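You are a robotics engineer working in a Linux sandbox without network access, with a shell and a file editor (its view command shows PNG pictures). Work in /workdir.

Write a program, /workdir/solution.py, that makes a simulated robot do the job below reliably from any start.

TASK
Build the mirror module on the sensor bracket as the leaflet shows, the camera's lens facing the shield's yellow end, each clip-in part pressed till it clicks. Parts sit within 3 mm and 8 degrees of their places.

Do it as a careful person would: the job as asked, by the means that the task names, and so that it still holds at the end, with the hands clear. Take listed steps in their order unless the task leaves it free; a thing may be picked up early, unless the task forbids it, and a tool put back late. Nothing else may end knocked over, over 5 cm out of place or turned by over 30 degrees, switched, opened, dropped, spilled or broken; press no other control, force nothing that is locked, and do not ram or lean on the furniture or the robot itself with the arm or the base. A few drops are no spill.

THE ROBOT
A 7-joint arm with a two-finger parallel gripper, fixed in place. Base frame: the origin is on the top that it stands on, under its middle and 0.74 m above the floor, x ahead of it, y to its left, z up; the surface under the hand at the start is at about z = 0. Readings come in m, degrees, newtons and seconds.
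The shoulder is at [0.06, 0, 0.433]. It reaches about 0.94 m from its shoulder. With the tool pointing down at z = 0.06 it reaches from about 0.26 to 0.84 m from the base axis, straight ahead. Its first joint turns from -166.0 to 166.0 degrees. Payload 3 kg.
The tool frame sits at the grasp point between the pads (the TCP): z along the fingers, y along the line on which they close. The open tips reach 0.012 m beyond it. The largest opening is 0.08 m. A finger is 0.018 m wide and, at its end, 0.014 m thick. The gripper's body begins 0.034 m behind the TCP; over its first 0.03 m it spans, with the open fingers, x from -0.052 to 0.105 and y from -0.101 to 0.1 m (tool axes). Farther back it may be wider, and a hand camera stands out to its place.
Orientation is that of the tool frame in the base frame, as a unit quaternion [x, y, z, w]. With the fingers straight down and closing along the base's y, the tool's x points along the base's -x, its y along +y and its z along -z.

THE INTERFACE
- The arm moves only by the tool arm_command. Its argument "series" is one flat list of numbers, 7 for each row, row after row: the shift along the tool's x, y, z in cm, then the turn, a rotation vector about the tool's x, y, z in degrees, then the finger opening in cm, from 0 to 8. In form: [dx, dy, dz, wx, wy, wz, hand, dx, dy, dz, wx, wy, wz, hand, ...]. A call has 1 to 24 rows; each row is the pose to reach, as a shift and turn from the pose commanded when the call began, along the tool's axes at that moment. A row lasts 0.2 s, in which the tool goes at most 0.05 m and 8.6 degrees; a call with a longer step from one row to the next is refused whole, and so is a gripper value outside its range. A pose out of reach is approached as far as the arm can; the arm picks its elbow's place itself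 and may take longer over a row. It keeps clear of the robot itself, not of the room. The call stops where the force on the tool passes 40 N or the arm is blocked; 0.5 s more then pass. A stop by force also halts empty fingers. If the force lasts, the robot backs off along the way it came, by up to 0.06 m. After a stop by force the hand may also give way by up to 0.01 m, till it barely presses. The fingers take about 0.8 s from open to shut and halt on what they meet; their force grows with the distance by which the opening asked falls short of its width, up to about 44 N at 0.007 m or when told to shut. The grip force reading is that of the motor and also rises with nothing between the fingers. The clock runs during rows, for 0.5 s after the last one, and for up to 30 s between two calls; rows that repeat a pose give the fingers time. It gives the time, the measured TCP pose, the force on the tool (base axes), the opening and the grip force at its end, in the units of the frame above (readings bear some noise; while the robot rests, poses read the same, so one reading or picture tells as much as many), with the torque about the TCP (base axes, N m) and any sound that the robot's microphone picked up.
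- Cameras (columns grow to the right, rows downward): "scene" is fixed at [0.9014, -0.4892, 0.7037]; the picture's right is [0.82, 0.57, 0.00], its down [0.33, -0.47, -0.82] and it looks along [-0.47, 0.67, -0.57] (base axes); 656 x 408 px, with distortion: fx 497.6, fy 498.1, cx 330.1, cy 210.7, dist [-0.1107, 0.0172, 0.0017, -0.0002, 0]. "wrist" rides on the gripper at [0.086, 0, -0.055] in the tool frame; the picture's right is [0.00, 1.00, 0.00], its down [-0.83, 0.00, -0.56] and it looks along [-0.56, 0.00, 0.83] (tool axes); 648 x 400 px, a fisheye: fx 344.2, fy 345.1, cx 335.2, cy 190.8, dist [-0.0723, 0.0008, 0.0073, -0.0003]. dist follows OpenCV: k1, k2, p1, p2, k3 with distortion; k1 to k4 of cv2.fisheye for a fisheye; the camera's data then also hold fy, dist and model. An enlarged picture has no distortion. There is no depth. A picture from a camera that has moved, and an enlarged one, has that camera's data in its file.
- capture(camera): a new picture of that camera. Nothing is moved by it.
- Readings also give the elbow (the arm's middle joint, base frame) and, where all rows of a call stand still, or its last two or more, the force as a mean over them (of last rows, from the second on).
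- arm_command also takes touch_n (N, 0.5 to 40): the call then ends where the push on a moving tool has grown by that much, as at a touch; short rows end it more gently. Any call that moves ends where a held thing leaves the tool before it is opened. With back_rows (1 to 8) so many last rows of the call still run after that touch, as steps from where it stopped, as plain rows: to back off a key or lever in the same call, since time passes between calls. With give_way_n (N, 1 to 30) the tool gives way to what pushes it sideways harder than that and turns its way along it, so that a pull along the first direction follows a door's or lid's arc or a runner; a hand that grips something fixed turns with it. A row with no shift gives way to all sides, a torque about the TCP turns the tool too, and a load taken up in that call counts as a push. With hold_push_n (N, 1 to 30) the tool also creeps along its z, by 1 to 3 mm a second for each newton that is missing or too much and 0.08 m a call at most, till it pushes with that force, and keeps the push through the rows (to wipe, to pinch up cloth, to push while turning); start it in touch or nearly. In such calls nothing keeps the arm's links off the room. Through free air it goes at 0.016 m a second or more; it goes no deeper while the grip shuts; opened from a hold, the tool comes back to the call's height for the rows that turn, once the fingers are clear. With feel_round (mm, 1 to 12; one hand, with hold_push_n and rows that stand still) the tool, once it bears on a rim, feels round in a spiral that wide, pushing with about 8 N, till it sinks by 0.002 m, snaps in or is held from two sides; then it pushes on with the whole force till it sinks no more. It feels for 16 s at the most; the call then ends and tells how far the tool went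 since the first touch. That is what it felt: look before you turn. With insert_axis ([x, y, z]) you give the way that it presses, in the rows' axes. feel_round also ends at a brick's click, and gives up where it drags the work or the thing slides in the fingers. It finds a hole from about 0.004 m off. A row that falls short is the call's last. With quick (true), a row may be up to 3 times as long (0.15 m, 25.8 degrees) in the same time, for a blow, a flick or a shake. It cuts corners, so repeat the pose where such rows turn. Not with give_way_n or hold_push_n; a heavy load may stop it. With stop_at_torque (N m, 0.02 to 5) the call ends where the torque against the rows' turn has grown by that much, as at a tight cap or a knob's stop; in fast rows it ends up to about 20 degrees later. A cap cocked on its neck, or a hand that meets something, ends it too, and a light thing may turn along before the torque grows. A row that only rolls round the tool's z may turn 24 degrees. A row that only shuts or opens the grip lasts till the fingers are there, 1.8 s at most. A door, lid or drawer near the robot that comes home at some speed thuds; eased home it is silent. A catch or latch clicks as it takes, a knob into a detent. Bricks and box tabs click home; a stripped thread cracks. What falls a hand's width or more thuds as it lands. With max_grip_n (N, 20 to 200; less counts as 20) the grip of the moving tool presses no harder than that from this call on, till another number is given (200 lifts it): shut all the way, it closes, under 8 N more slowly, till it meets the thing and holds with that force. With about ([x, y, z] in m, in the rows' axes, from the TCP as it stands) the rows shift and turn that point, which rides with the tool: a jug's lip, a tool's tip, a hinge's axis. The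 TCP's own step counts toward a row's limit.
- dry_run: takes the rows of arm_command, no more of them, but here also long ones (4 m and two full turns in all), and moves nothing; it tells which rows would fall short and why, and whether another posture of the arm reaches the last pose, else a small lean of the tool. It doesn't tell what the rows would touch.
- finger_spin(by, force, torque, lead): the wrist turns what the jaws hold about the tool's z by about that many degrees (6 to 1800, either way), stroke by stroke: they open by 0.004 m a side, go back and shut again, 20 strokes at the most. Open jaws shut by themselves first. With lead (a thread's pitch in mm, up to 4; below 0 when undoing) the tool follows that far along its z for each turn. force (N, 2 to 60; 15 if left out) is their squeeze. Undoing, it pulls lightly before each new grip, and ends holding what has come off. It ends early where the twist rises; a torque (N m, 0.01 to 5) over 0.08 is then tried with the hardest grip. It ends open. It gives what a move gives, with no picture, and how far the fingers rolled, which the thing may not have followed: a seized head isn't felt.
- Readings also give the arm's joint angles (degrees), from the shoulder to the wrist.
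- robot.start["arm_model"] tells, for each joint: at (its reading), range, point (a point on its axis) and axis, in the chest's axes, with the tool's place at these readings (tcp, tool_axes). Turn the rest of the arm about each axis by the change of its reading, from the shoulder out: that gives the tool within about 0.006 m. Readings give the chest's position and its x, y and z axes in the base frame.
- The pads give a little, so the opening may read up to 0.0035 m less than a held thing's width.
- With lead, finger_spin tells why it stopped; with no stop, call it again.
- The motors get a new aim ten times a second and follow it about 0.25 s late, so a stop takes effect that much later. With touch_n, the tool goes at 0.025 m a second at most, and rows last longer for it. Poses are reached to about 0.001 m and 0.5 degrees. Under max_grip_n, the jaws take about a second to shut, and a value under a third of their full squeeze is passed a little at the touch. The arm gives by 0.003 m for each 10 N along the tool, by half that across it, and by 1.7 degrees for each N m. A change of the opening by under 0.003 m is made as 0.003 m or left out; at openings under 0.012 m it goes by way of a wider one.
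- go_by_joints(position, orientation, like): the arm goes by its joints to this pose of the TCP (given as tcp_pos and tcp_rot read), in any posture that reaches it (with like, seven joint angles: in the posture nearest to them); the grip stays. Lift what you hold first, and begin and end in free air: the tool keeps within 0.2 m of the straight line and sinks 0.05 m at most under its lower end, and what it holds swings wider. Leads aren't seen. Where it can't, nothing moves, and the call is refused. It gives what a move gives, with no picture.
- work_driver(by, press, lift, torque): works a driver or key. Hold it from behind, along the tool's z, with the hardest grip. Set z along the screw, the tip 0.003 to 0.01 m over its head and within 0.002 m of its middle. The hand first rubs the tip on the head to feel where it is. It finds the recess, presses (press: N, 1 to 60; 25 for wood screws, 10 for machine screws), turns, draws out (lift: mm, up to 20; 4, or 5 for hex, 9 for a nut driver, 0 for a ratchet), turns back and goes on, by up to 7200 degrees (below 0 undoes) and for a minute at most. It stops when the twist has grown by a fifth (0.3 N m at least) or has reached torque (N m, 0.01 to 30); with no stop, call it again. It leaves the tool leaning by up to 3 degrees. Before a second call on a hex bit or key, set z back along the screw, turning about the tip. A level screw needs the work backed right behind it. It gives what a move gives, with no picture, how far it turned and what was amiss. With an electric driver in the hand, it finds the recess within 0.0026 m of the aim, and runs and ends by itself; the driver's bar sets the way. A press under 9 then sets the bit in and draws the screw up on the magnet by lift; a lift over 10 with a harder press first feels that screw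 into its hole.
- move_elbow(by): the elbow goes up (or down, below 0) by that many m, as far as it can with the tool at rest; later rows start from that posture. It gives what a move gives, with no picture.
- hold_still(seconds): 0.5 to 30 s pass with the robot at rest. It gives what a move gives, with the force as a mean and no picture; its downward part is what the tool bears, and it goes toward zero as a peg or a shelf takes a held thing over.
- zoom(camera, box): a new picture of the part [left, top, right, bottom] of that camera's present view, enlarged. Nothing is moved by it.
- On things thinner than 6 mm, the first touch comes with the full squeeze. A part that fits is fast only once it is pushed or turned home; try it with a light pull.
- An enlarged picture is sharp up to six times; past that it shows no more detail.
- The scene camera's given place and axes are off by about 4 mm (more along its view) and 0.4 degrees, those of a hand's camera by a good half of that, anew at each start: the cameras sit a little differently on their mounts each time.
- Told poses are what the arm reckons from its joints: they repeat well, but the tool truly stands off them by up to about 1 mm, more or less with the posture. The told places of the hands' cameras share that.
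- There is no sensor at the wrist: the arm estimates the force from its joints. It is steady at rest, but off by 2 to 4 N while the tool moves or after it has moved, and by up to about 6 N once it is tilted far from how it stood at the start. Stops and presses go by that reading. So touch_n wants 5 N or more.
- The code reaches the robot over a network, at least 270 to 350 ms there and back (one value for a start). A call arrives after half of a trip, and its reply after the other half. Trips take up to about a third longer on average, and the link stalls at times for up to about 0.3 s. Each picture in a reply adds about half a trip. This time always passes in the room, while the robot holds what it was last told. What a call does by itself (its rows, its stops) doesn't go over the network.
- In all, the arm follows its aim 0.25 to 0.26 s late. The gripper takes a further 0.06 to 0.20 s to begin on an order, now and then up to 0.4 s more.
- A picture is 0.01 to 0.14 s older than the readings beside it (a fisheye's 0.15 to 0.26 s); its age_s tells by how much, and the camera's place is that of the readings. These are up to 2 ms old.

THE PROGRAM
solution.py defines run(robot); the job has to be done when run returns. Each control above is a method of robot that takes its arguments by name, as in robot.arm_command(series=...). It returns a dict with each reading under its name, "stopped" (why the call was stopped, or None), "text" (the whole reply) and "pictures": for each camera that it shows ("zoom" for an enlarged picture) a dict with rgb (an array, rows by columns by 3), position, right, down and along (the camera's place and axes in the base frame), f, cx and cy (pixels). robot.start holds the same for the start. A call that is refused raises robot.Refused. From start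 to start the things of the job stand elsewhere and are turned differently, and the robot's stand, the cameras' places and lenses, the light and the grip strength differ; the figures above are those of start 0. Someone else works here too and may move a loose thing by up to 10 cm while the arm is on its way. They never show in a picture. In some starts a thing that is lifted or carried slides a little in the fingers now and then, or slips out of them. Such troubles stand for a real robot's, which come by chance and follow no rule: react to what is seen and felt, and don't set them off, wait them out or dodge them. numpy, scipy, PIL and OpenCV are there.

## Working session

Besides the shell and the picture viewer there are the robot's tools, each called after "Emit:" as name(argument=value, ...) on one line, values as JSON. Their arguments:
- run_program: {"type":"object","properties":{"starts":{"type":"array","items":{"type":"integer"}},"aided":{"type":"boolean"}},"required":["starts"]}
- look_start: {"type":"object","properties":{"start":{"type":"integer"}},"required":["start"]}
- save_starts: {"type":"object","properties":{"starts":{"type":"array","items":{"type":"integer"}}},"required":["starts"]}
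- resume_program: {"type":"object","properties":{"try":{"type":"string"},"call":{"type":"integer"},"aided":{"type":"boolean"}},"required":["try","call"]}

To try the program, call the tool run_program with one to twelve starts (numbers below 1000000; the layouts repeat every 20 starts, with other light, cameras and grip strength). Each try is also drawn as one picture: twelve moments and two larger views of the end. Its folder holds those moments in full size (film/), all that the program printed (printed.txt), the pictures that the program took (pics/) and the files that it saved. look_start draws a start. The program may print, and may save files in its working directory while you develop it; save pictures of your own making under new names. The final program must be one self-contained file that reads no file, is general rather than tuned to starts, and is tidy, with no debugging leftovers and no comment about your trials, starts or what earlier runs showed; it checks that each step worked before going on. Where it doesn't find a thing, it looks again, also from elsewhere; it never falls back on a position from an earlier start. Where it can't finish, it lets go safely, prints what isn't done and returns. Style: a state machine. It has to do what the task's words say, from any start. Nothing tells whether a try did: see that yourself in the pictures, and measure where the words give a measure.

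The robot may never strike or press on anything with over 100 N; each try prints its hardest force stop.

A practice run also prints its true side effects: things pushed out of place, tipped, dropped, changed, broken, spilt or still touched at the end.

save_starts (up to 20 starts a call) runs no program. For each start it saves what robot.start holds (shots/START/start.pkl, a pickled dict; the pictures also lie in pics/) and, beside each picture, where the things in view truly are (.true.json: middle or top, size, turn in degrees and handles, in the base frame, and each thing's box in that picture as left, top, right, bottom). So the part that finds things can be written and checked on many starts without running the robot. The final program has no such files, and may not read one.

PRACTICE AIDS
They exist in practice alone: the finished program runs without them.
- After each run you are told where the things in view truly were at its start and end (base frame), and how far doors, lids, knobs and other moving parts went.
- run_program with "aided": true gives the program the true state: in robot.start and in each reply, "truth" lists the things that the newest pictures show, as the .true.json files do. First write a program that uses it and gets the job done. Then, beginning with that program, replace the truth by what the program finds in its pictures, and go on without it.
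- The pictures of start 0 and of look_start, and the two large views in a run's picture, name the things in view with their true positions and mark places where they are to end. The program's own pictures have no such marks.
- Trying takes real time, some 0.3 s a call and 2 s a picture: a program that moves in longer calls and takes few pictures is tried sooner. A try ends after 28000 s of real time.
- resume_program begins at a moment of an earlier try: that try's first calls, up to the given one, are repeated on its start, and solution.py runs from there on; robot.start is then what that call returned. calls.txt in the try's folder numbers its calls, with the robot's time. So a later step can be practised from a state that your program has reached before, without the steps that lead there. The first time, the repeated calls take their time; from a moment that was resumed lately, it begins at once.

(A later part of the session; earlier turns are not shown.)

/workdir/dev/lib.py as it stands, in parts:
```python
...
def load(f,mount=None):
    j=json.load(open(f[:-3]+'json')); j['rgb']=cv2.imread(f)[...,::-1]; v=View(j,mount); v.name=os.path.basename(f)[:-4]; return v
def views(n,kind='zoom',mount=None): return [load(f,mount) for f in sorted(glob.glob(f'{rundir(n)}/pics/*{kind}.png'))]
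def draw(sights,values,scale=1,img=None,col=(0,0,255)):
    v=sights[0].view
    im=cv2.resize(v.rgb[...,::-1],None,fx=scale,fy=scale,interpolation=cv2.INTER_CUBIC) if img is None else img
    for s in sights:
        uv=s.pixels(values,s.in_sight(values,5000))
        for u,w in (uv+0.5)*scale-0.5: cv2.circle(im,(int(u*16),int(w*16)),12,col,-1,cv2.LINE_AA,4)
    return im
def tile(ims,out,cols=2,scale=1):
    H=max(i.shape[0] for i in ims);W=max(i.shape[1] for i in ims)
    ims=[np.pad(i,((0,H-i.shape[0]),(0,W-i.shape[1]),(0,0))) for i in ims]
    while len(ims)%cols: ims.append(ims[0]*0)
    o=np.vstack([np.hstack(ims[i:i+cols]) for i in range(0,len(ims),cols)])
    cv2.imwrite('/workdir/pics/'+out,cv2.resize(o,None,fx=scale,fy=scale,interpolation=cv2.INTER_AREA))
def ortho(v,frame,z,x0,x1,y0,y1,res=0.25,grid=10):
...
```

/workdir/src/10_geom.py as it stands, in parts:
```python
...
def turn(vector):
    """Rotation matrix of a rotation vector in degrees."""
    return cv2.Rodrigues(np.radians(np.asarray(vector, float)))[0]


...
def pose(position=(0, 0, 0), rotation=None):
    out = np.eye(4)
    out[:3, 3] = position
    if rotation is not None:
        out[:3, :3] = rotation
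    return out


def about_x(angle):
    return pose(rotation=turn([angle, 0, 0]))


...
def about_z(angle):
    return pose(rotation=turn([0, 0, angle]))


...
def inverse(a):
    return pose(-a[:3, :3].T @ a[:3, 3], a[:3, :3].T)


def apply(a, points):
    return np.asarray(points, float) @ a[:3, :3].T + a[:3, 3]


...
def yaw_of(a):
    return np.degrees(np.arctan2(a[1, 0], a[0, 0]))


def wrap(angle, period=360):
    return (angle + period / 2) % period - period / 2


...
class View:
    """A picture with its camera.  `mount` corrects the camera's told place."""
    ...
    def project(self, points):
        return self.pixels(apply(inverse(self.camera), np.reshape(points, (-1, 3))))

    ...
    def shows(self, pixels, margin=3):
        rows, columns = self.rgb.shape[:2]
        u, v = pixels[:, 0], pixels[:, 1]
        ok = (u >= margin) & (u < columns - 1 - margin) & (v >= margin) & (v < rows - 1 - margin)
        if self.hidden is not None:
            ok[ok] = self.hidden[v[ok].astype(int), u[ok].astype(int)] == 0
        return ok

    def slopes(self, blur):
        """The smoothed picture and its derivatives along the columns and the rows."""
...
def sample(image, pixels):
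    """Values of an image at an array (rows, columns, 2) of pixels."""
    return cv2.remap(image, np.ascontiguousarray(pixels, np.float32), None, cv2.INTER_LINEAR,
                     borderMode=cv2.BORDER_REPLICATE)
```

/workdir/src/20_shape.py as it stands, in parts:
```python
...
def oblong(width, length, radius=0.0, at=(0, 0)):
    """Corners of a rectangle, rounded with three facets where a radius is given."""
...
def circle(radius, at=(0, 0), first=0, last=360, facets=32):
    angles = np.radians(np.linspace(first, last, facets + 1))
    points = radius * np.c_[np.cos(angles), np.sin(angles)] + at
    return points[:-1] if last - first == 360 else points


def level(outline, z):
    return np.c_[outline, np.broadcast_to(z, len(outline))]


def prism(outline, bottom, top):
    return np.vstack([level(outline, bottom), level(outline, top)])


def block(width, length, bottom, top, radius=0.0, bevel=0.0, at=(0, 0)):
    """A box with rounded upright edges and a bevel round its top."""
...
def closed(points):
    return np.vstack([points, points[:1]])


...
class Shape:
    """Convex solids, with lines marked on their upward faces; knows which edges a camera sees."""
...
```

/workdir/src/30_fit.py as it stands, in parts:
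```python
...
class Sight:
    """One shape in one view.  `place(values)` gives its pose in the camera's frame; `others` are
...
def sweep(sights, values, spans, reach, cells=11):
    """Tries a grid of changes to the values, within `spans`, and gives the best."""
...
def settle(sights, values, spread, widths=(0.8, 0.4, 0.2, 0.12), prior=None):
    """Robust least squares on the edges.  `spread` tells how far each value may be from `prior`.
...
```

```bash
cd /workdir; cat runs/008_start0/printed.txt | cut -c1-330
```

```text
camera at [331.6  81.3  21.3] [-1.0, -0.3, -0.5] [0.07, -0.1, -0.1] 0.0499 0.1 None []
shut [331.8  80.8  21.2] [-1.0, -1.0, -1.0] [0.14, -0.15, -0.14] 0.0352 43.2 None ['mean force: [-0.63, -0.68, -0.5]']
lift [331.   80.6 141.3] [1.2, 0.1, -1.8] [-0.03, 0.07, -0.06] 0.0352 44.0 None []
hover [397.8 272.2  54.8] [-0.5, 1.1, -2.7] [-0.13, -0.11, -0.03] 0.0352 43.8 None []
   target [397.7 272.9  43. ]
touch [397.2 273.2  47.7] [-0.7, -0.9, -2.4] [0.09, -0.1, -0.21] 0.0352 43.6 stopped in row 5: the force on the tool changed by as much as was asked; the commanded pose now lies on the row's line, as far along as the tool got ["stopped in row 5: the force on the tool changed by as much as was asked; the commanded pose now lies o
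push8 [397.1 273.2  47.6] [-2.5, -2.4, 6.1] [-0.03, -0.11, -0.22] 0.0352 44.4 None ['mean force: [-3.74, -3.25, 6.53]']
push14 [396.9 273.   46.3] [-0.8, -0.8, -1.6] [-0.08, -0.02, -0.13] 0.0352 44.3 None ['mean force: [-6.08, -4.84, 12.17]']
push20 [396.8 272.7  43.2] [-5.6, -4.8, 18.2] [-0.14, 0.13, -0.03] 0.0352 44.2 None ['mean force: [-5.48, -4.59, 18.56]', 'heard: snap']
push26 [396.8 272.7  43.2] [-6.9, -5.7, 24.2] [-0.14, 0.15, -0.05] 0.0352 43.5 None ['mean force: [-7.04, -5.86, 24.84]']
push30 [396.8 272.7  43.2] [-7.5, -6.1, 27.5] [-0.15, 0.17, -0.07] 0.0352 44.4 None ['mean force: [-7.98, -6.64, 28.71]']
open [396.8 272.7  43.1] [0.2, 0.5, 0.1] [-0.14, -0.03, -0.03] 0.0422 0.1 None ['mean force: [0.12, 0.34, 0.12]']
shield at [212.2 148.7  69.8] [0.0, -0.5, -0.8] [0.1, 0.03, -0.08] 0.0502 0.0 None ["out of reach, approached as far as the arm can: row 1 (row 1: the arm would meet the robot's body; short by 0.017 m and 0.0 degrees)"]
shut [212.2 148.7  69.8] [0.2, -0.4, -0.8] [0.09, 0.06, -0.07] 0.0 30.7 None ['mean force: [0.06, -0.36, -0.83]']
lift [209.5 146.1 138.4] [-0.8, 0.3, -1.3] [-0.02, -0.16, -0.09] 0.0 30.3 None []
hover [397.7 330.4  52.5] [1.4, 0.5, -0.5] [-0.05, 0.13, -0.04] 0.0 30.3 None []
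   target [397.7 329.9  40.5]
touch [397.5 329.9  37.3] [1.3, 0.1, -2.5] [0.04, 0.04, 0.04] 0.0 30.4 None []
push8 [397.4 329.7  34.6] [0.4, 0.1, 0.0] [-0.02, 0.15, -0.04] 0.0 0.2 stopped in row 3: the force on the tool passed its limit at 40 N (the readings are from after the stop); the commanded pose is now the measured one ['mean force: [0.16, -0.91, 2.1]', 'stops so far: 1, the hardest at 40 N', 'stopped in row 3: the force on the 
push14 [397.6 329.8  34.2] [-3.3, -3.5, 13.9] [-0.22, 0.16, -0.11] 0.0 0.2 None ['mean force: [-3.42, -3.42, 13.61]', 'stops so far: 1, the hardest at 40 N']
push20 [397.6 329.8  34.2] [-4.7, -4.7, 19.2] [-0.28, 0.17, -0.13] 0.0 0.3 None ['mean force: [-4.84, -4.87, 19.41]', 'stops so far: 1, the hardest at 40 N']
push26 [397.6 329.9  34.2] [-6.6, -6.9, 27.2] [-0.29, 0.21, -0.12] 0.0 0.1 None ['mean force: [-6.5, -6.51, 25.8]', 'stops so far: 1, the hardest at 40 N']
push30 [397.6 329.9  34.2] [-7.7, -7.5, 30.0] [-0.32, 0.21, -0.13] 0.0 0.7 None ['mean force: [-7.51, -7.49, 29.7]', 'stops so far: 1, the hardest at 40 N']
open [396.9 329.9  34.3] [-3.8, 1.3, -4.1] [-0.37, -1.55, -0.24] 0.008 0.0 None ['mean force: [-2.28, 1.1, -1.83]', 'stops so far: 1, the hardest at 40 N']
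hum at [397.  329.7  34.5] [-1.7, 1.9, -2.6] [0.02, -0.14, -0.14] 0.008 0.1 stopped in row 3: the force on the tool passed its limit at 46 N (the readings are from after the stop); the commanded pose is now the measured one ['stops so far: 6, the hardest at 54 N', 'stopped in row 3: the force on the tool passed its limit at 46 N
shut [397.2 329.4  34.4] [-0.2, 0.2, -2.0] [-0.02, -0.06, -0.14] 0.0 9.5 None ['mean force: [-0.33, 0.37, -2.01]', 'stops so far: 6, the hardest at 54 N']
lift [402.2 323.   37.4] [-1.5, 0.5, -2.9] [-0.03, -0.06, -0.11] 0.0 9.4 stopped in row 3: the force on the tool passed its limit at 59 N (the readings are from after the stop); the commanded pose is now the measured one ['stops so far: 7, the hardest at 59 N', 'stopped in row 3: the force on the tool passed its limit at 59 N (t
hover [483.4 266.7  54.3] [0.2, 0.4, -2.5] [-0.07, -0.02, -0.18] 0.0 9.6 None ['stops so far: 7, the hardest at 59 N']
   target [483.7 266.9  41.5]
touch [483.7 267.2  40.1] [-0.5, -0.4, 0.2] [0.01, 0.01, -0.05] 0.0 9.5 stopped in row 6: the force on the tool changed by as much as was asked; the commanded pose now lies on the row's line, as far along as the tool got ['stops so far: 7, the hardest at 59 N', "stopped in row 6: the force on the tool changed by as much as was a
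push8 [483.7 267.2  40.1] [-3.2, -2.2, 7.7] [0.02, 0.04, -0.05] 0.0 8.9 None ['mean force: [-3.19, -2.08, 7.76]', 'stops so far: 7, the hardest at 59 N']
push14 [483.7 267.2  40.1] [-5.5, -3.7, 15.6] [-0.02, 0.1, -0.06] 0.0 9.2 None ['mean force: [-5.33, -3.45, 14.07]', 'stops so far: 7, the hardest at 59 N']
push20 [483.7 267.2  40.1] [-6.8, -4.3, 18.2] [-0.03, 0.1, -0.06] 0.0 9.4 None ['mean force: [-6.98, -4.48, 18.98]', 'stops so far: 7, the hardest at 59 N']
push26 [483.7 267.2  40.1] [-9.5, -6.0, 26.2] [-0.05, 0.12, -0.04] 0.0 9.2 None ['mean force: [-9.31, -5.91, 25.62]', 'stops so far: 7, the hardest at 59 N']
push30 [483.7 267.2  40. ] [-11.2, -7.3, 31.6] [-0.05, 0.16, -0.04] 0.0 9.3 None ['mean force: [-10.74, -6.86, 29.95]', 'stops so far: 7, the hardest at 59 N']
open [483.7 267.6  40.3] [-0.1, 0.6, 0.0] [-0.05, -0.09, -0.06] 0.024 0.1 None ['mean force: [-1.07, 0.12, 0.0]', 'stops so far: 7, the hardest at 59 N']
lens at [592.3  -3.7  15.2] [-1.1, 0.4, -0.3] [-0.06, -0.16, -0.13] 0.0461 0.0 None ['stops so far: 7, the hardest at 59 N']
shut [592.3  -3.7  15.2] [-1.0, 0.4, -0.4] [-0.06, -0.15, -0.13] 0.0294 44.3 None ['mean force: [-0.95, 0.41, -0.43]', 'stops so far: 7, the hardest at 59 N']
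lift [591.7  -4.3 134.8] [0.0, 1.2, -2.3] [-0.08, -0.05, -0.11] 0.0294 43.7 None ['stops so far: 7, the hardest at 59 N']
hover [483.6 322.8  58.9] [0.4, -0.5, -0.7] [0.16, -0.04, -0.07] 0.0294 44.4 None ['stops so far: 7, the hardest at 59 N']
   target [483.7 322.9  37. ]
touch [483.9 323.1  37.3] [0.1, -0.7, -0.1] [0.04, 0.07, 0.04] 0.0294 43.8 stopped in row 9: the force on the tool changed by as much as was asked; the commanded pose now lies on the row's line, as far along as the tool got ['stops so far: 7, the hardest at 59 N', "stopped in row 9: the force on the tool changed by as much as wa
push8 [484.  323.2  37.1] [-2.7, -2.4, 7.3] [-0.08, 0.14, 0.03] 0.0294 44.4 None ['mean force: [-2.67, -2.54, 7.41]', 'stops so far: 7, the hardest at 59 N']
push14 [484.1 323.3  37. ] [-4.3, -3.6, 12.1] [-0.11, 0.19, 0.03] 0.0294 43.6 None ['mean force: [-4.55, -3.74, 12.92]', 'stops so far: 7, the hardest at 59 N']
push20 [484.1 323.3  36.9] [-6.8, -5.2, 19.8] [-0.18, 0.23, 0.03] 0.0294 44.7 None ['mean force: [-6.76, -5.23, 19.35]', 'stops so far: 7, the hardest at 59 N']
push26 [484.1 323.4  36.8] [-8.8, -6.7, 25.2] [-0.18, 0.23, 0.03] 0.0294 43.9 None ['mean force: [-8.84, -6.75, 25.15]', 'stops so far: 7, the hardest at 59 N']
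push30 [484.1 323.4  36.8] [-9.8, -7.3, 27.8] [-0.21, 0.24, 0.03] 0.0294 43.9 None ['mean force: [-10.19, -7.72, 29.13]', 'stops so far: 7, the hardest at 59 N']
open [484.  323.1  37.1] [0.7, 0.0, -1.1] [-0.03, -0.06, 0.01] 0.0378 0.1 None ['mean force: [0.55, -0.26, -0.93]', 'stops so far: 7, the hardest at 59 N']
light at [623.5 239.4  15.2] [0.8, -0.2, -0.7] [0.06, 0.07, -0.06] 0.0538 0.1 None ['stops so far: 7, the hardest at 59 N']
shut [623.5 239.1  15. ] [0.2, 0.1, 0.3] [0.02, 0.06, -0.08] 0.0387 44.0 None ['mean force: [0.68, -0.15, -0.34]', 'stops so far: 7, the hardest at 59 N']
lift [623.7 238.8 135.3] [-0.7, -0.2, -1.0] [0.03, -0.15, -0.04] 0.0387 43.6 None ['stops so far: 7, the hardest at 59 N']
hover [483.4 323.9  60.7] [-0.5, -0.2, -2.5] [0.08, -0.08, -0.05] 0.0387 43.8 None ['stops so far: 7, the hardest at 59 N']
   target [483.7 322.9  49. ]
touch [483.6 322.7  50.3] [0.4, -0.2, -1.8] [-0.16, 0.1, -0.06] 0.0387 44.3 stopped in row 5: the force on the tool changed by as much as was asked; the commanded pose now lies on the row's line, as far along as the tool got ['stops so far: 7, the hardest at 59 N', "stopped in row 5: the force on the tool changed by as much as w
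push8 [483.9 322.8  50.1] [-3.4, -2.7, 8.6] [-0.18, 0.06, -0.06] 0.0387 44.2 None ['mean force: [-2.88, -2.42, 7.61]', 'stops so far: 7, the hardest at 59 N']
push14 [483.9 322.8  50. ] [-5.0, -4.0, 13.5] [-0.18, 0.08, -0.05] 0.0387 43.6 None ['mean force: [-4.85, -3.87, 13.07]', 'stops so far: 7, the hardest at 59 N']
push20 [483.5 322.5  49.1] [-9.1, -5.7, 20.8] [-0.18, 0.11, 0.0] 0.0387 43.7 None ['mean force: [-7.9, -5.11, 19.24]', 'heard: snap', 'stops so far: 7, the hardest at 59 N']
push26 [483.4 322.5  49.1] [-11.1, -7.3, 25.8] [-0.16, 0.11, 0.0] 0.0387 44.0 None ['mean force: [-10.8, -7.16, 25.42]', 'stops so far: 7, the hardest at 59 N']
push30 [483.4 322.5  49.1] [-12.5, -9.1, 30.9] [-0.1, 0.14, 0.04] 0.0387 44.0 None ['mean force: [-12.12, -8.72, 29.73]', 'stops so far: 7, the hardest at 59 N']
open [483.4 322.4  49. ] [0.5, 1.2, -1.2] [-0.11, 0.09, -0.02] 0.0458 0.1 None ['mean force: [0.51, 1.13, -1.2]', 'stops so far: 7, the hardest at 59 N']
cover at [199.6 287.   29.3] [0.6, 0.3, -1.4] [0.04, -0.02, -0.08] 0.0698 0.1 None ['stops so far: 7, the hardest at 59 N']
shut [199.6 287.1  29.3] [0.9, 0.3, -1.2] [0.05, -0.05, -0.11] 0.0554 43.3 None ['mean force: [0.66, 0.33, -1.36]', 'stops so far: 7, the hardest at 59 N']
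lift [200.  287.1 150.4] [-0.1, 1.0, -2.2] [0.06, -0.14, -0.05] 0.0554 43.6 None ['stops so far: 7, the hardest at 59 N']
hover [397.3 300.1  91.9] [0.1, -1.1, -1.1] [0.14, 0.04, -0.05] 0.0554 43.4 None ['stops so far: 7, the hardest at 59 N']
   target [397.7 299.9  52. ]
touch [398.1 299.7  56.9] [-0.4, 1.0, -0.6] [-0.07, 0.04, -0.09] 0.0554 43.4 stopped in row 15: the force on the tool changed by as much as was asked; the commanded pose now lies on the row's line, as far along as the tool got ['stops so far: 7, the hardest at 59 N', "stopped in row 15: the force on the tool changed by as much a
push8 [396.8 300.6  52.4] [-3.5, 2.9, 4.6] [0.03, 0.13, -0.28] 0.0554 43.8 None ['mean force: [-2.56, 2.71, 3.44]', 'stops so far: 7, the hardest at 59 N']
push14 [396.9 300.5  52.2] [-5.1, 1.2, 13.5] [0.01, 0.29, -0.31] 0.0554 43.9 None ['mean force: [-5.15, 1.27, 12.95]', 'stops so far: 7, the hardest at 59 N']
push20 [396.6 301.2  51.3] [-2.3, -2.5, 21.3] [-0.1, 0.1, -0.39] 0.0554 44.2 None ['mean force: [-6.76, -0.13, 18.54]', 'heard: snap', 'stops so far: 7, the hardest at 59 N']
push26 [396.6 301.2  50.9] [-11.5, 0.0, 24.8] [0.0, 0.76, -0.29] 0.0554 44.0 None ['mean force: [-8.78, -1.79, 23.99]', 'stops so far: 7, the hardest at 59 N']
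push30 [396.8 301.   50.4] [-6.4, -4.2, 30.6] [-0.12, 0.03, -0.4] 0.0554 43.9 None ['mean force: [-8.83, -2.4, 29.75]', 'stops so far: 7, the hardest at 59 N']
open [396.7 300.9  50.2] [0.0, -0.2, -1.6] [-0.04, -0.06, -0.09] 0.0624 0.1 None ['mean force: [0.5, 0.04, -1.16]', 'stops so far: 7, the hardest at 59 N']
cover at [ 24.  380.   30.1] [0.1, -1.4, -1.3] [0.15, -0.07, -0.09] 0.0704 0.1 None ['stops so far: 7, the hardest at 59 N']
shut [ 24.1 380.1  30.1] [0.7, -1.7, 0.9] [0.13, -0.07, -0.1] 0.0554 44.2 None ['mean force: [0.03, -1.33, -1.12]', 'stops so far: 7, the hardest at 59 N']
lift [ 23.9 380.5 149.6] [0.5, -0.4, -1.7] [0.15, 0.01, -0.06] 0.0554 43.9 None ['stops so far: 7, the hardest at 59 N']
hover [484.2 299.9  92.1] [1.2, -0.3, -2.6] [0.0, 0.22, 0.01] 0.0554 43.9 None ['stops so far: 7, the hardest at 59 N']
   target [483.7 299.9  52. ]
touch [483.8 300.5  57. ] [-0.2, -1.0, -0.6] [0.06, 0.01, -0.05] 0.0554 44.1 stopped in row 14: the force on the tool changed by as much as was asked; the commanded pose now lies on the row's line, as far along as the tool got ['stops so far: 7, the hardest at 59 N', "stopped in row 14: the force on the tool changed by as much a
push8 [483.7 300.4  56.8] [-2.9, -2.3, 6.2] [-0.17, 0.18, -0.09] 0.0554 44.3 None ['mean force: [-2.79, -2.71, 6.88]', 'stops so far: 7, the hardest at 59 N']
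push14 [482.8 299.7  52.1] [-5.8, -5.2, 12.1] [-0.48, -0.3, -0.18] 0.0554 43.8 None ['mean force: [-5.3, -2.95, 10.99]', 'heard: snap', 'stops so far: 7, the hardest at 59 N']
push20 [482.8 299.8  52.1] [-8.8, -7.7, 18.3] [-0.27, -0.33, -0.05] 0.0554 43.7 None ['mean force: [-9.14, -6.46, 18.89]', 'stops so far: 7, the hardest at 59 N']
push26 [482.8 299.8  52. ] [-11.7, -7.9, 27.3] [0.21, 0.2, 0.1] 0.0554 44.4 None ['mean force: [-11.17, -8.59, 25.54]', 'stops so far: 7, the hardest at 59 N']
push30 [482.8 299.8  52. ] [-11.9, -8.2, 28.5] [-0.21, 0.05, 0.06] 0.0554 43.9 None ['mean force: [-12.26, -9.28, 28.95]', 'stops so far: 7, the hardest at 59 N']
open [482.7 299.8  51.9] [-1.2, -0.3, -2.0] [-0.03, -0.03, 0.02] 0.0624 0.0 None ['mean force: [-0.93, -0.16, -1.8]', 'stops so far: 7, the hardest at 59 N']
```

```bash
cd /workdir
cat > src/25_models.py <<'E'

def rounded(width, length, height, radius, bevel):
    """A box standing at z = 0 that is bevelled round its top and its foot."""
    foot = level(oblong(width - 2 * bevel, length - 2 * bevel, radius - bevel), 0)
    return np.vstack([block(width, length, bevel, height, radius, bevel), foot])


def puck(radius, height):
    return np.vstack([level(circle(radius - 1), 0), prism(circle(radius), 1, height - 1),
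                      level(circle(radius - 1), height)])


def label(outline, z):
    return closed(level(outline, z + 0.15))


def pocket(width, length, height, at):
    """The four walls, with their lead-in, round a seat of the bracket."""
    section = [(3, 0), (3, height), (1.5, height), (0, height - 1.5), (0, 0)]
    rings = np.array([level(oblong(width + 2 * out, length + 2 * out, 0, at), DECK + z) for out, z in section])
    return [np.vstack([rings[:, k], rings[:, (k + 1) % 4]]) for k in range(4)]


DECK = 22.0                 # height of the bracket's upper face
CAMERA_AT, SHIELD_AT, HUMIDITY_AT, LENS_AT, BUTTON_AT = (-43, -2), (-43, 55), (43, -8), (43, 48), (0, -72)


def draw_bracket():
    solids = [block(219.6, 223.6, 0, 9.4), block(159.9, 191.9, DECK - 3.2, DECK - 0.1, 14),
              block(24, 16, DECK, DECK + 11, 2.5, 1.8, BUTTON_AT),
              *pocket(36.6, 42.6, 7, CAMERA_AT), *pocket(36.6, 32.6, 5, SHIELD_AT),
              *pocket(28.6, 18.6, 6, HUMIDITY_AT)]
    solids += [block(49, 4, DECK, DECK + 7, 1.8, 1.5, (x, y)) for x in (-43, 43) for y in (-34.6, 84.6)]
    solids += [block(26.2, 22.2, DECK, DECK + 5, at=(x, -67.5)) for x in (-85.1, 85.1)]
    plain = [block(9, 9, DECK, DECK + 10, at=(x, -67.5)) for x in (-88, 88)]
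    marks = [closed(level(circle(12, LENS_AT), DECK))]
    for side in (0, 180):
        marks += [level(circle(r, LENS_AT, side - 48, side + 48, 8), DECK + 18) for r in (21.8, 23.5)]
        for first in (side - 48, side - 16, side + 16):
            outer, ledge, rim = (circle(r, LENS_AT, first, first + 32, 2) for r in (23.4, 16.4, 20.4))
            plain.append(np.vstack([prism(outer, DECK, DECK + 17.9), prism(ledge, DECK, DECK + 10),
                                    level(rim, DECK + 16)]))
    return Shape(solids, marks, 2.0, plain)


def draw_camera():
    barrel = [[x, y, z + 15] for y in (21, 29) for x, z in circle(6.4, facets=20)]
    fins = [block(1.6, 25, 22, 23.9, at=(x, -4.3)) for x in range(-12, 13, 6)]
    return Shape([rounded(36, 42, 22.1, 2.1, 1), barrel, *fins], [label(oblong(24, 8.1, 0, (0, 15)), 22.1)])


def draw_shield():
    def wedge(outline, top=None):
        slope = 16 + outline[:, 1] * 10 / 32
        return np.vstack([level(outline, slope), level(outline, 0 if top is None else top)])
    ribs = [wedge(oblong(32, 0.9, 0, (0, y)), 16.7 + y * 10 / 32) for y in range(-4, 13, 4)]
    return Shape([wedge(oblong(36.05, 32.05)), wedge(oblong(30, 7, 0, (0, -12.5)), 13.25), *ribs])


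def draw_stem():
    return Shape([block(33.6, 25.6, 0, 11.1), block(33.6, 25.6, 11.1, 18, 2, 3), block(18, 16, 18, 48, 4.8),
                  block(26, 21.2, 48, 52, 3.6), block(16, 12, 52, 61, 2, 1.8)])


BRACKET = draw_bracket()
CAMERA = draw_camera()
SHIELD = draw_shield()
STEM = draw_stem()
HUMIDITY = Shape([rounded(28, 18, 17, 2, 1)], [label(oblong(2.1, 10.1, 0, (x, 0)), 17) for x in range(-8, 9, 4)], 0.8)
LENS = Shape([puck(16, 12)], step=0.8)
LIGHT = Shape([puck(20, 16)], [label(circle(14), 16)], 1.0)
COVER = Shape([block(56, 130, 0, 36, 4.2, 3)],
              [label(oblong(32.1, 2.5, 0, (0, y)), 36) for y in range(-30, 31, 10)], 1.6)
HEAD = Shape([block(210, 56, 0, 26, 20, 1.7)], [label(oblong(202, 48, 16), 26)], 2.0)

E
cat > src/40_find.py <<'E'

# ------------------------------------------------------------------------ finding the bracket

def plan_view(view, height, cell, reach=1.0):
    """A picture laid onto a level plane round the robot: [x, y] cells, and which ones it shows."""
    axis = np.arange(-reach, reach, cell)
    grid = np.stack([*np.meshgrid(axis, axis, indexing="ij"), np.full((len(axis),) * 2, height)], axis=-1)
    local = apply(inverse(view.camera), grid.reshape(-1, 3))
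    pixels = view.pixels(local)
    shown = view.shows(pixels) & (local[:, 2] > 0.45 * np.linalg.norm(local, axis=1))
    return sample(view.slopes(0.9)[0], pixels.reshape(len(axis), -1, 2)), shown.reshape(len(axis), -1), axis


def greenness(rgb):
    logs = np.log(rgb + 8.0)
    return logs[..., 1] - (logs[..., 0] + logs[..., 2]) / 2


def bracket_guesses(view, count=3):
    """Likely poses of the bracket, but for half a turn: a green rim round a grey plate."""
    cell = 0.005
    (low, shown, axis), (high, _, _) = plan_view(view, 0.01, cell), plan_view(view, DECK * MM, cell)
    neutral = np.median(greenness(low)[shown]) if shown.any() else 0
    low, high = (np.where(shown, np.clip(greenness(m) - neutral, -0.15, 0.3), 0).astype(np.float32)
                 for m in (low, high))
    x, y = np.meshgrid(*[np.arange(-34, 35) * cell / MM] * 2, indexing="ij")
    scores, yaws = [], np.arange(0, 180, 5)
    for yaw in yaws:
        c, s = np.cos(np.radians(yaw)), np.sin(np.radians(yaw))
        u, v = np.abs(c * x + s * y), np.abs(c * y - s * x)
        rim = (u < 108) & (v < 110) & ((u > 84) | (v > 100))
        plate, beyond = (u < 74) & (v < 90), (u < 130) & (v < 132) & ((u > 116) | (v > 118))
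        inside, green, outside = (cv2.filter2D(m, -1, (k / k.sum()).astype(np.float32))
                                  for m, k in ((high, plate), (low, rim), (low, beyond)))
        scores.append(np.minimum(green - inside, green - outside) + 0.3 * (green - inside))
    best, which = np.max(scores, axis=0), np.argmax(scores, axis=0)
    best[np.hypot(*np.meshgrid(axis, axis)) > 0.85] = 0
    guesses = []
    for _ in range(count):
        i, j = np.unravel_index(np.argmax(best), best.shape)
        if best[i, j] > 0.05:
            guesses.append(pose((axis[i], axis[j], 0)) @ about_z(yaws[which[i, j]]))
        best[max(i - 20, 0):i + 20, max(j - 20, 0):j + 20] = 0
    return guesses


def slid(start, values):
    """A pose slid and turned on the table by (x, y in mm, yaw) about its own origin."""
    return pose(start[:3, 3] + [values[0] * MM, values[1] * MM, 0], turn([0, 0, values[2]]) @ start[:3, :3])


def fit_on_table(view, shape, start, reach, swing, others=(), finest=0.12):
    """Pose of a thing that rests as `start` has it, within `reach` mm and `swing` degrees of it."""
    back = inverse(view.camera)
    sights = [Sight(view, shape, lambda v: back @ slid(start, v), others)]
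    lever = np.linalg.norm(shape.high - shape.low) / 2 / MM
    values = np.zeros(3)
    while reach > 1:
        values = sweep(sights, values, (reach, reach, swing), 1.3 * reach + np.radians(swing) * lever)
        reach, swing = reach / 3, swing / 3
    widths = [w for w in (0.8, 0.4, 0.2, 0.12) if w >= finest]
    values, share = settle(sights, values, (10, 10, 20), widths, prior=values)
    return slid(start, values), share

E
cat > dev/t7.py <<'E'
exec(open('/workdir/dev/lib.py').read())
import time
ims=[];out={}
for s in range(20):
    d=pickle.load(open(f'/workdir/shots/{s}/start.pkl','rb'))
    v=View(d['pictures']['scene']);t=time.time()
    G=bracket_guesses(v)
    res=sorted([fit_on_table(v,BRACKET,g@about_z(a),10,5,finest=.4) for g in G for a in (0,180)],key=lambda r:-r[1])
    B=res[0][0]
    th={}
    for c in ('scene','wrist'):
        for t_ in json.load(open(f'/workdir/shots/{s}/pics/000_{c}.true.json'))['things']: th[(t_['name'],tuple(t_['centre']))]=t_
    L=[t for t in th.values() if t['name']=='leaflet']
    rob=apply(inverse(B),[0,0,0])
    print(s,len(G),np.round([r[1] for r in res[:3]],2),B[:2,3],round(yaw_of(B),1),'robot in B',rob[:2],'leaflet',[(apply(inverse(B),l['centre'])[:2],round(wrap(l['yaw']-yaw_of(B)))) for l in L],[(t['name'],t['size']) for t in th.values() if 'carton' in t['name']],'rmin/max %.2f %.2f'%tuple(f([np.hypot(t['centre'][0]-.06,t['centre'][1]) for t in th.values() if t['name']!='leaflet']) for f in(min,max)))
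    out[s]=(B,list(th.values()))
pickle.dump(out,open('/workdir/dev/layouts.pk','wb'))
E
time python3 dev/t7.py
```

```text
0 3 [0.79 0.49 0.32] [0.443 0.266] -0.5 robot in B [-0.44 -0.27] leaflet [(array([-0.004,  0.328]), -3)] [] rmin/max 0.21 0.71
1 3 [0.71 0.48 0.13] [ 0.491 -0.12 ] -44.7 robot in B [-0.433 -0.26 ] leaflet [(array([0.076, 0.266]), 9)] [] rmin/max 0.23 0.77
2 3 [0.71 0.46 0.17] [ 0.434 -0.051] -45.4 robot in B [-0.341 -0.273] leaflet [(array([-0.016,  0.302]), -18)] [] rmin/max 0.17 0.78
3 3 [0.65 0.48 0.26] [0.44  0.275] 0.2 robot in B [-0.441 -0.273] leaflet [] [] rmin/max 0.27 0.82
4 3 [0.74 0.48 0.25] [ 0.506 -0.115] -45.2 robot in B [-0.438 -0.278] leaflet [] [] rmin/max 0.20 0.79
5 3 [0.68 0.46 0.21] [0.44  0.276] -0.2 robot in B [-0.439 -0.278] leaflet [(array([0.049, 0.321]), 3)] [] rmin/max 0.24 0.73
6 3 [0.71 0.46 0.28] [0.448 0.27 ] 0.2 robot in B [-0.449 -0.268] leaflet [(array([0.045, 0.27 ]), 5)] [] rmin/max 0.24 0.82
7 3 [0.74 0.48 0.15] [0.428 0.27 ] 0.3 robot in B [-0.429 -0.267] leaflet [(array([0.077, 0.293]), -11)] [] rmin/max 0.22 0.71
8 3 [0.68 0.43 0.24] [0.448 0.272] -0.5 robot in B [-0.445 -0.275] leaflet [] [] rmin/max 0.24 0.76
9 3 [0.64 0.43 0.11] [0.449 0.262] -0.6 robot in B [-0.446 -0.267] leaflet [] [] rmin/max 0.24 0.80
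10 3 [0.68 0.47 0.25] [0.435 0.27 ] 0.2 robot in B [-0.436 -0.269] leaflet [(array([0.118, 0.314]), 12)] [] rmin/max 0.20 0.83
11 3 [0.59 0.48 0.32] [0.439 0.268] -0.1 robot in B [-0.439 -0.269] leaflet [] [] rmin/max 0.25 0.83
12 3 [0.76 0.48 0.16] [ 0.283 -0.443] -90.3 robot in B [-0.442 -0.285] leaflet [(array([-0.11,  0.23]), 4)] [] rmin/max 0.22 0.73
13 3 [0.77 0.49 0.22] [0.515 0.134] -135.3 robot in B [ 0.461 -0.267] leaflet [] [] rmin/max 0.15 0.83
14 3 [0.77 0.47 0.15] [ 0.275 -0.442] -90.1 robot in B [-0.442 -0.276] leaflet [] [] rmin/max 0.28 0.81
15 3 [0.71 0.49 0.33] [ 0.455 -0.274] 179.8 robot in B [ 0.456 -0.272] leaflet [(array([0.018, 0.249]), 0)] [('bracket pad carton', [0.16, 0.19, 0.09])] rmin/max 0.20 0.83
16 3 [0.46 0.39 0.24] [ 0.277 -0.038] -89.9 robot in B [-0.039 -0.277] leaflet [(array([-0.062,  0.268]), -8)] [] rmin/max 0.24 0.54
17 3 [0.68 0.47 0.24] [0.593 0.211] -135.0 robot in B [ 0.568 -0.27 ] leaflet [] [] rmin/max 0.18 0.85
18 3 [0.8  0.48 0.21] [ 0.515 -0.122] -45.3 robot in B [-0.449 -0.28 ] leaflet [(array([-0.088,  0.26 ]), -5)] [] rmin/max 0.22 0.83
19 3 [0.77 0.52 0.24] [0.44  0.272] 0.3 robot in B [-0.441 -0.269] leaflet [] [] rmin/max 0.24 0.82
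real	0m29.412s
user	0m41.352s
sys	0m0.544s
```

```bash
cd /workdir; cat > dev/t8.py <<'E'
exec(open('/workdir/dev/lib.py').read())
L=pickle.load(open('/workdir/dev/layouts.pk','rb'))
ims=[]
for s,(B,th) in L.items():
    im=np.full((230,390,3),255,np.uint8)
    def px(P):
        q=apply(inverse(B),P); return np.c_[195+q[:,0]*260,125-q[:,1]*260].astype(np.int32)
    def poly(T,w,l,c,fill=False):
        p=px(apply(T,level(oblong(w,l),0))); cv2.fillPoly(im,[p],c) if fill else cv2.polylines(im,[p],True,c)
    poly(B,.22,.224,(0,160,0)); poly(pose((-.027,.0385,0)),.346,.347,(0,0,0))
    for r in (.78,): cv2.polylines(im,[px(level(circle(r,(0.06,0),facets=80),0))],True,(200,200,200))
    cv2.circle(im,tuple(int(k) for k in px([[0.06,0,0]])[0]),4,(0,0,0),-1)
    txt=''
    for t in th:
        T=pose(t['centre'])@about_z(t['yaw']); w,l,_=t['size']
        col={'sensor lens':(0,140,255),'glare shield':(0,200,220),'humidity sensor':(255,0,0),'lane camera':(150,150,150),'mirror stem':(0,0,255),'light sensor':(200,0,200),'mirror head':(90,120,60)}.get(t['name'],(0,0,0))
        if t['name']=='mirror stem': l=.061; cv2.line(im,*[tuple(int(k) for k in p) for p in px(apply(T,[[0,0,0],[0,-.08,0]]))],(0,0,255))
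        poly(T,w,l,col,t['name']!='leaflet' and 'carton' not in t['name'])
        r=np.hypot(t['centre'][0]-.06,t['centre'][1])
        if (r>.76 or r<.24) and t['name']!='leaflet' and 'carton' not in t['name']: txt+=f" {t['name']} {r:.2f} {t['centre'][:2]} {t['yaw']};"
        if t['tilt'] not in(0,93): print('TILT',s,t)
    print(s,txt)
    cv2.putText(im,str(s),(3,15),0,.5,(0,0,255)); cv2.rectangle(im,(0,0),(389,229),(0,0,0)); ims.append(im)
tile(ims,'a.png',4)
E
python3 dev/t8.py
```

```text
0  glare shield 0.21 [0.208, 0.146] -179.0;
1  sensor cover 0.23 [0.211, 0.177] -124.0; mirror head 0.77 [0.627, -0.515] 133.0;
2  sensor lens 0.78 [0.643, -0.516] 90.0; sensor cover 0.17 [0.225, 0.014] -56.0;
3  humidity sensor 0.82 [0.871, 0.112] -113.0;
4  sensor cover 0.20 [0.255, -0.047] -130.0; sensor cover 0.20 [0.222, 0.11] -67.0; mirror stem 0.79 [0.608, -0.569] -50.0; mirror head 0.78 [0.785, -0.299] 121.0;
5 
6  sensor lens 0.80 [0.849, 0.134] 36.0; mirror head 0.82 [0.83, 0.29] -46.0;
7  sensor cover 0.22 [0.273, 0.052] 10.0;
8  mirror head 0.76 [0.763, 0.298] -88.0;
9  light sensor 0.80 [0.82, 0.262] -7.0; sensor cover 0.24 [0.167, 0.214] -4.0; mirror head 0.80 [0.783, 0.346] -180.0;
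10  sensor cover 0.20 [0.244, 0.076] 33.0; mirror stem 0.83 [0.876, 0.171] 175.0;
11  mirror head 0.83 [0.813, 0.357] 72.0;
12  sensor cover 0.22 [0.187, -0.181] 28.0;
13  sensor lens 0.24 [0.296, -0.019] 170.0; light sensor 0.15 [0.167, 0.1] -151.0; sensor cover 0.83 [0.785, 0.398] -10.0;
14  mirror head 0.81 [0.32, -0.769] -99.0;
15  light sensor 0.23 [0.282, -0.069] -87.0; humidity sensor 0.24 [0.295, -0.009] 107.0; sensor cover 0.83 [0.838, -0.279] 170.0; mirror stem 0.20 [-0.042, -0.168] 77.0;
16  lane camera 0.24 [0.259, 0.132] 69.0;
17  sensor cover 0.85 [0.758, 0.485] -150.0; mirror stem 0.18 [0.208, 0.107] -76.0;
18  glare shield 0.24 [0.282, -0.078] 103.0; humidity sensor 0.77 [0.708, -0.415] 60.0; sensor cover 0.22 [0.266, 0.062] -163.0; mirror head 0.83 [0.819, -0.34] 96.0;
19  light sensor 0.82 [0.873, 0.129] 42.0; mirror head 0.76 [0.779, 0.253] 12.0;
```

View /workdir/pics/a.png

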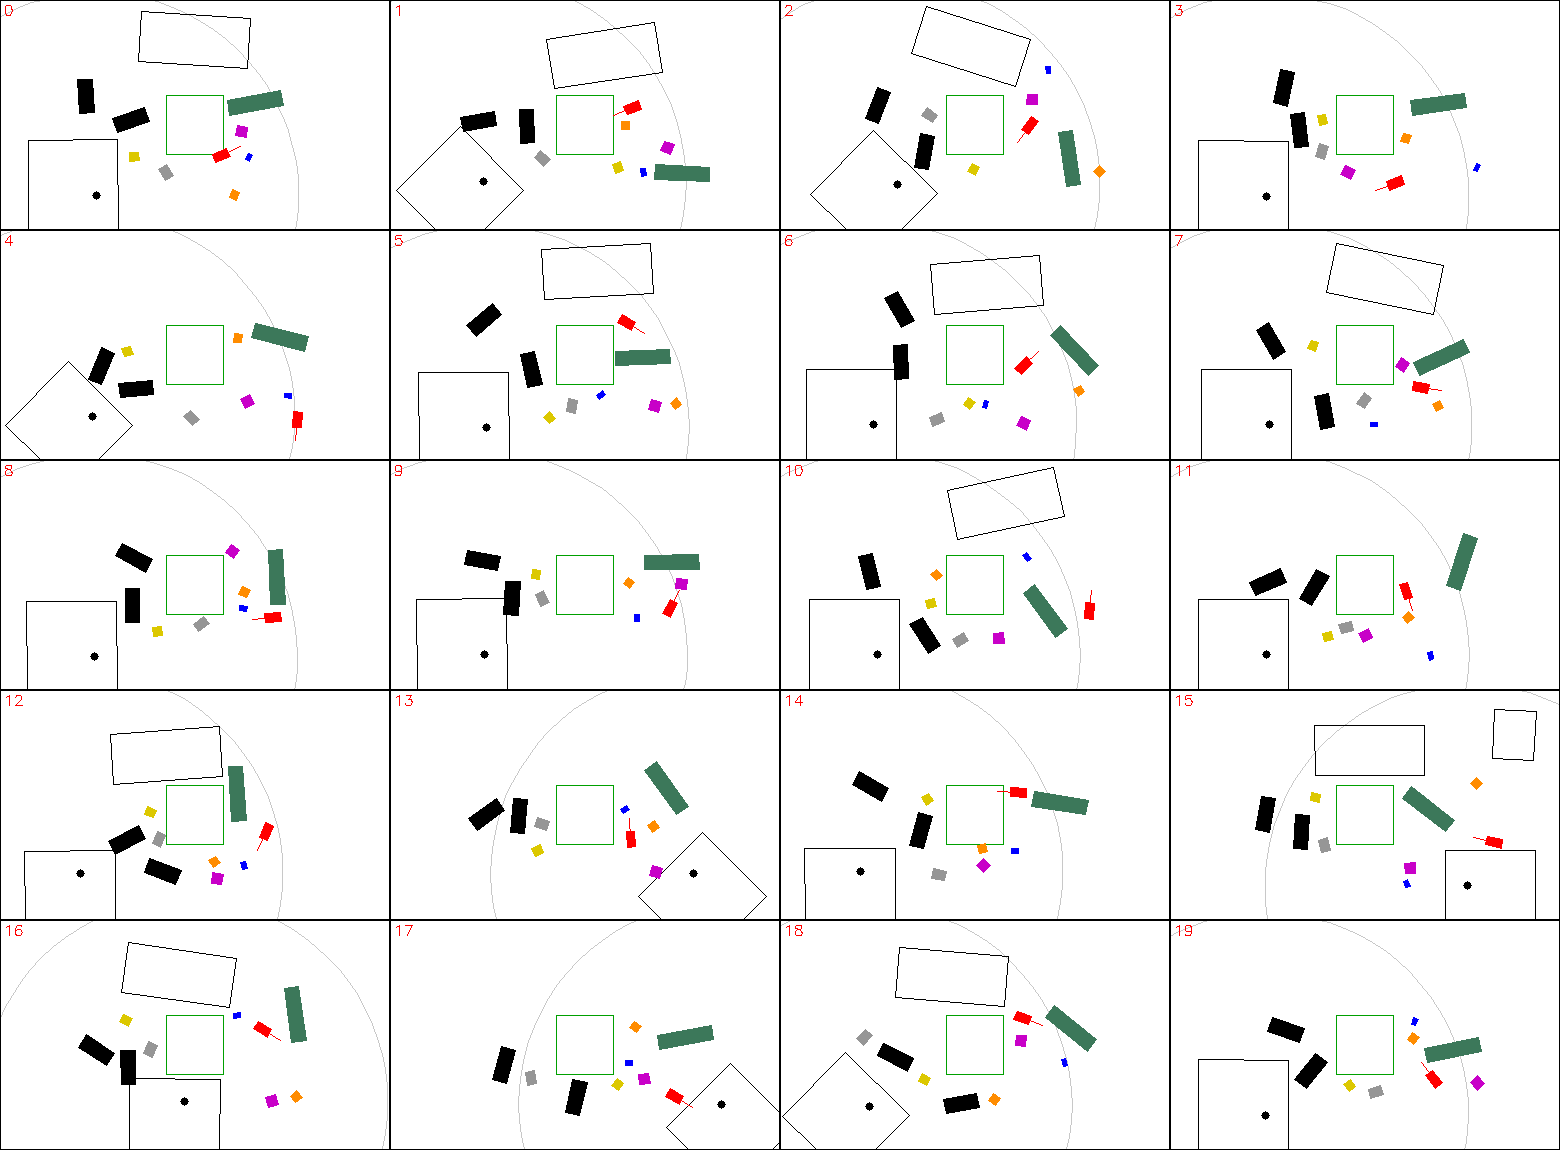

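```bash
cd /workdir
cat > dev/t9.py <<'E'
exec(open('/workdir/dev/lib.py').read())
L=pickle.load(open('/workdir/dev/layouts.pk','rb'))
PL=Shape([block(346,347,70,100,at=(-27,38.5))],step=6)
ims=[]
for s in (1,2,6,12,13,15,16,17):
    d=pickle.load(open(f'/workdir/shots/{s}/start.pkl','rb')); v=View(d['pictures']['scene'])
    im=draw([Sight(v,PL,lambda x:inverse(v.camera))],None,1.5); u=(v.project([0.06,0,0.1])[0]*1.5).astype(int)
    im=np.pad(im,((200,200),(200,200),(0,0))); ims.append(im[u[1]+80:u[1]+380,u[0]+20:u[0]+380])
tile(ims,'a.png',4)
V=views(2); T=pose((.442,.594,0))@about_z(-4)@pose((0,-.0965,0))@about_x(63)
W=views(2,'wrist')
tile([ortho(V[0],T,0,-230,230,-20,320,.62,20),ortho(W[0],T,0,-230,230,-20,320,.62,20)],'b.png')
E
python3 dev/t9.py
```

```text
(no output)
```

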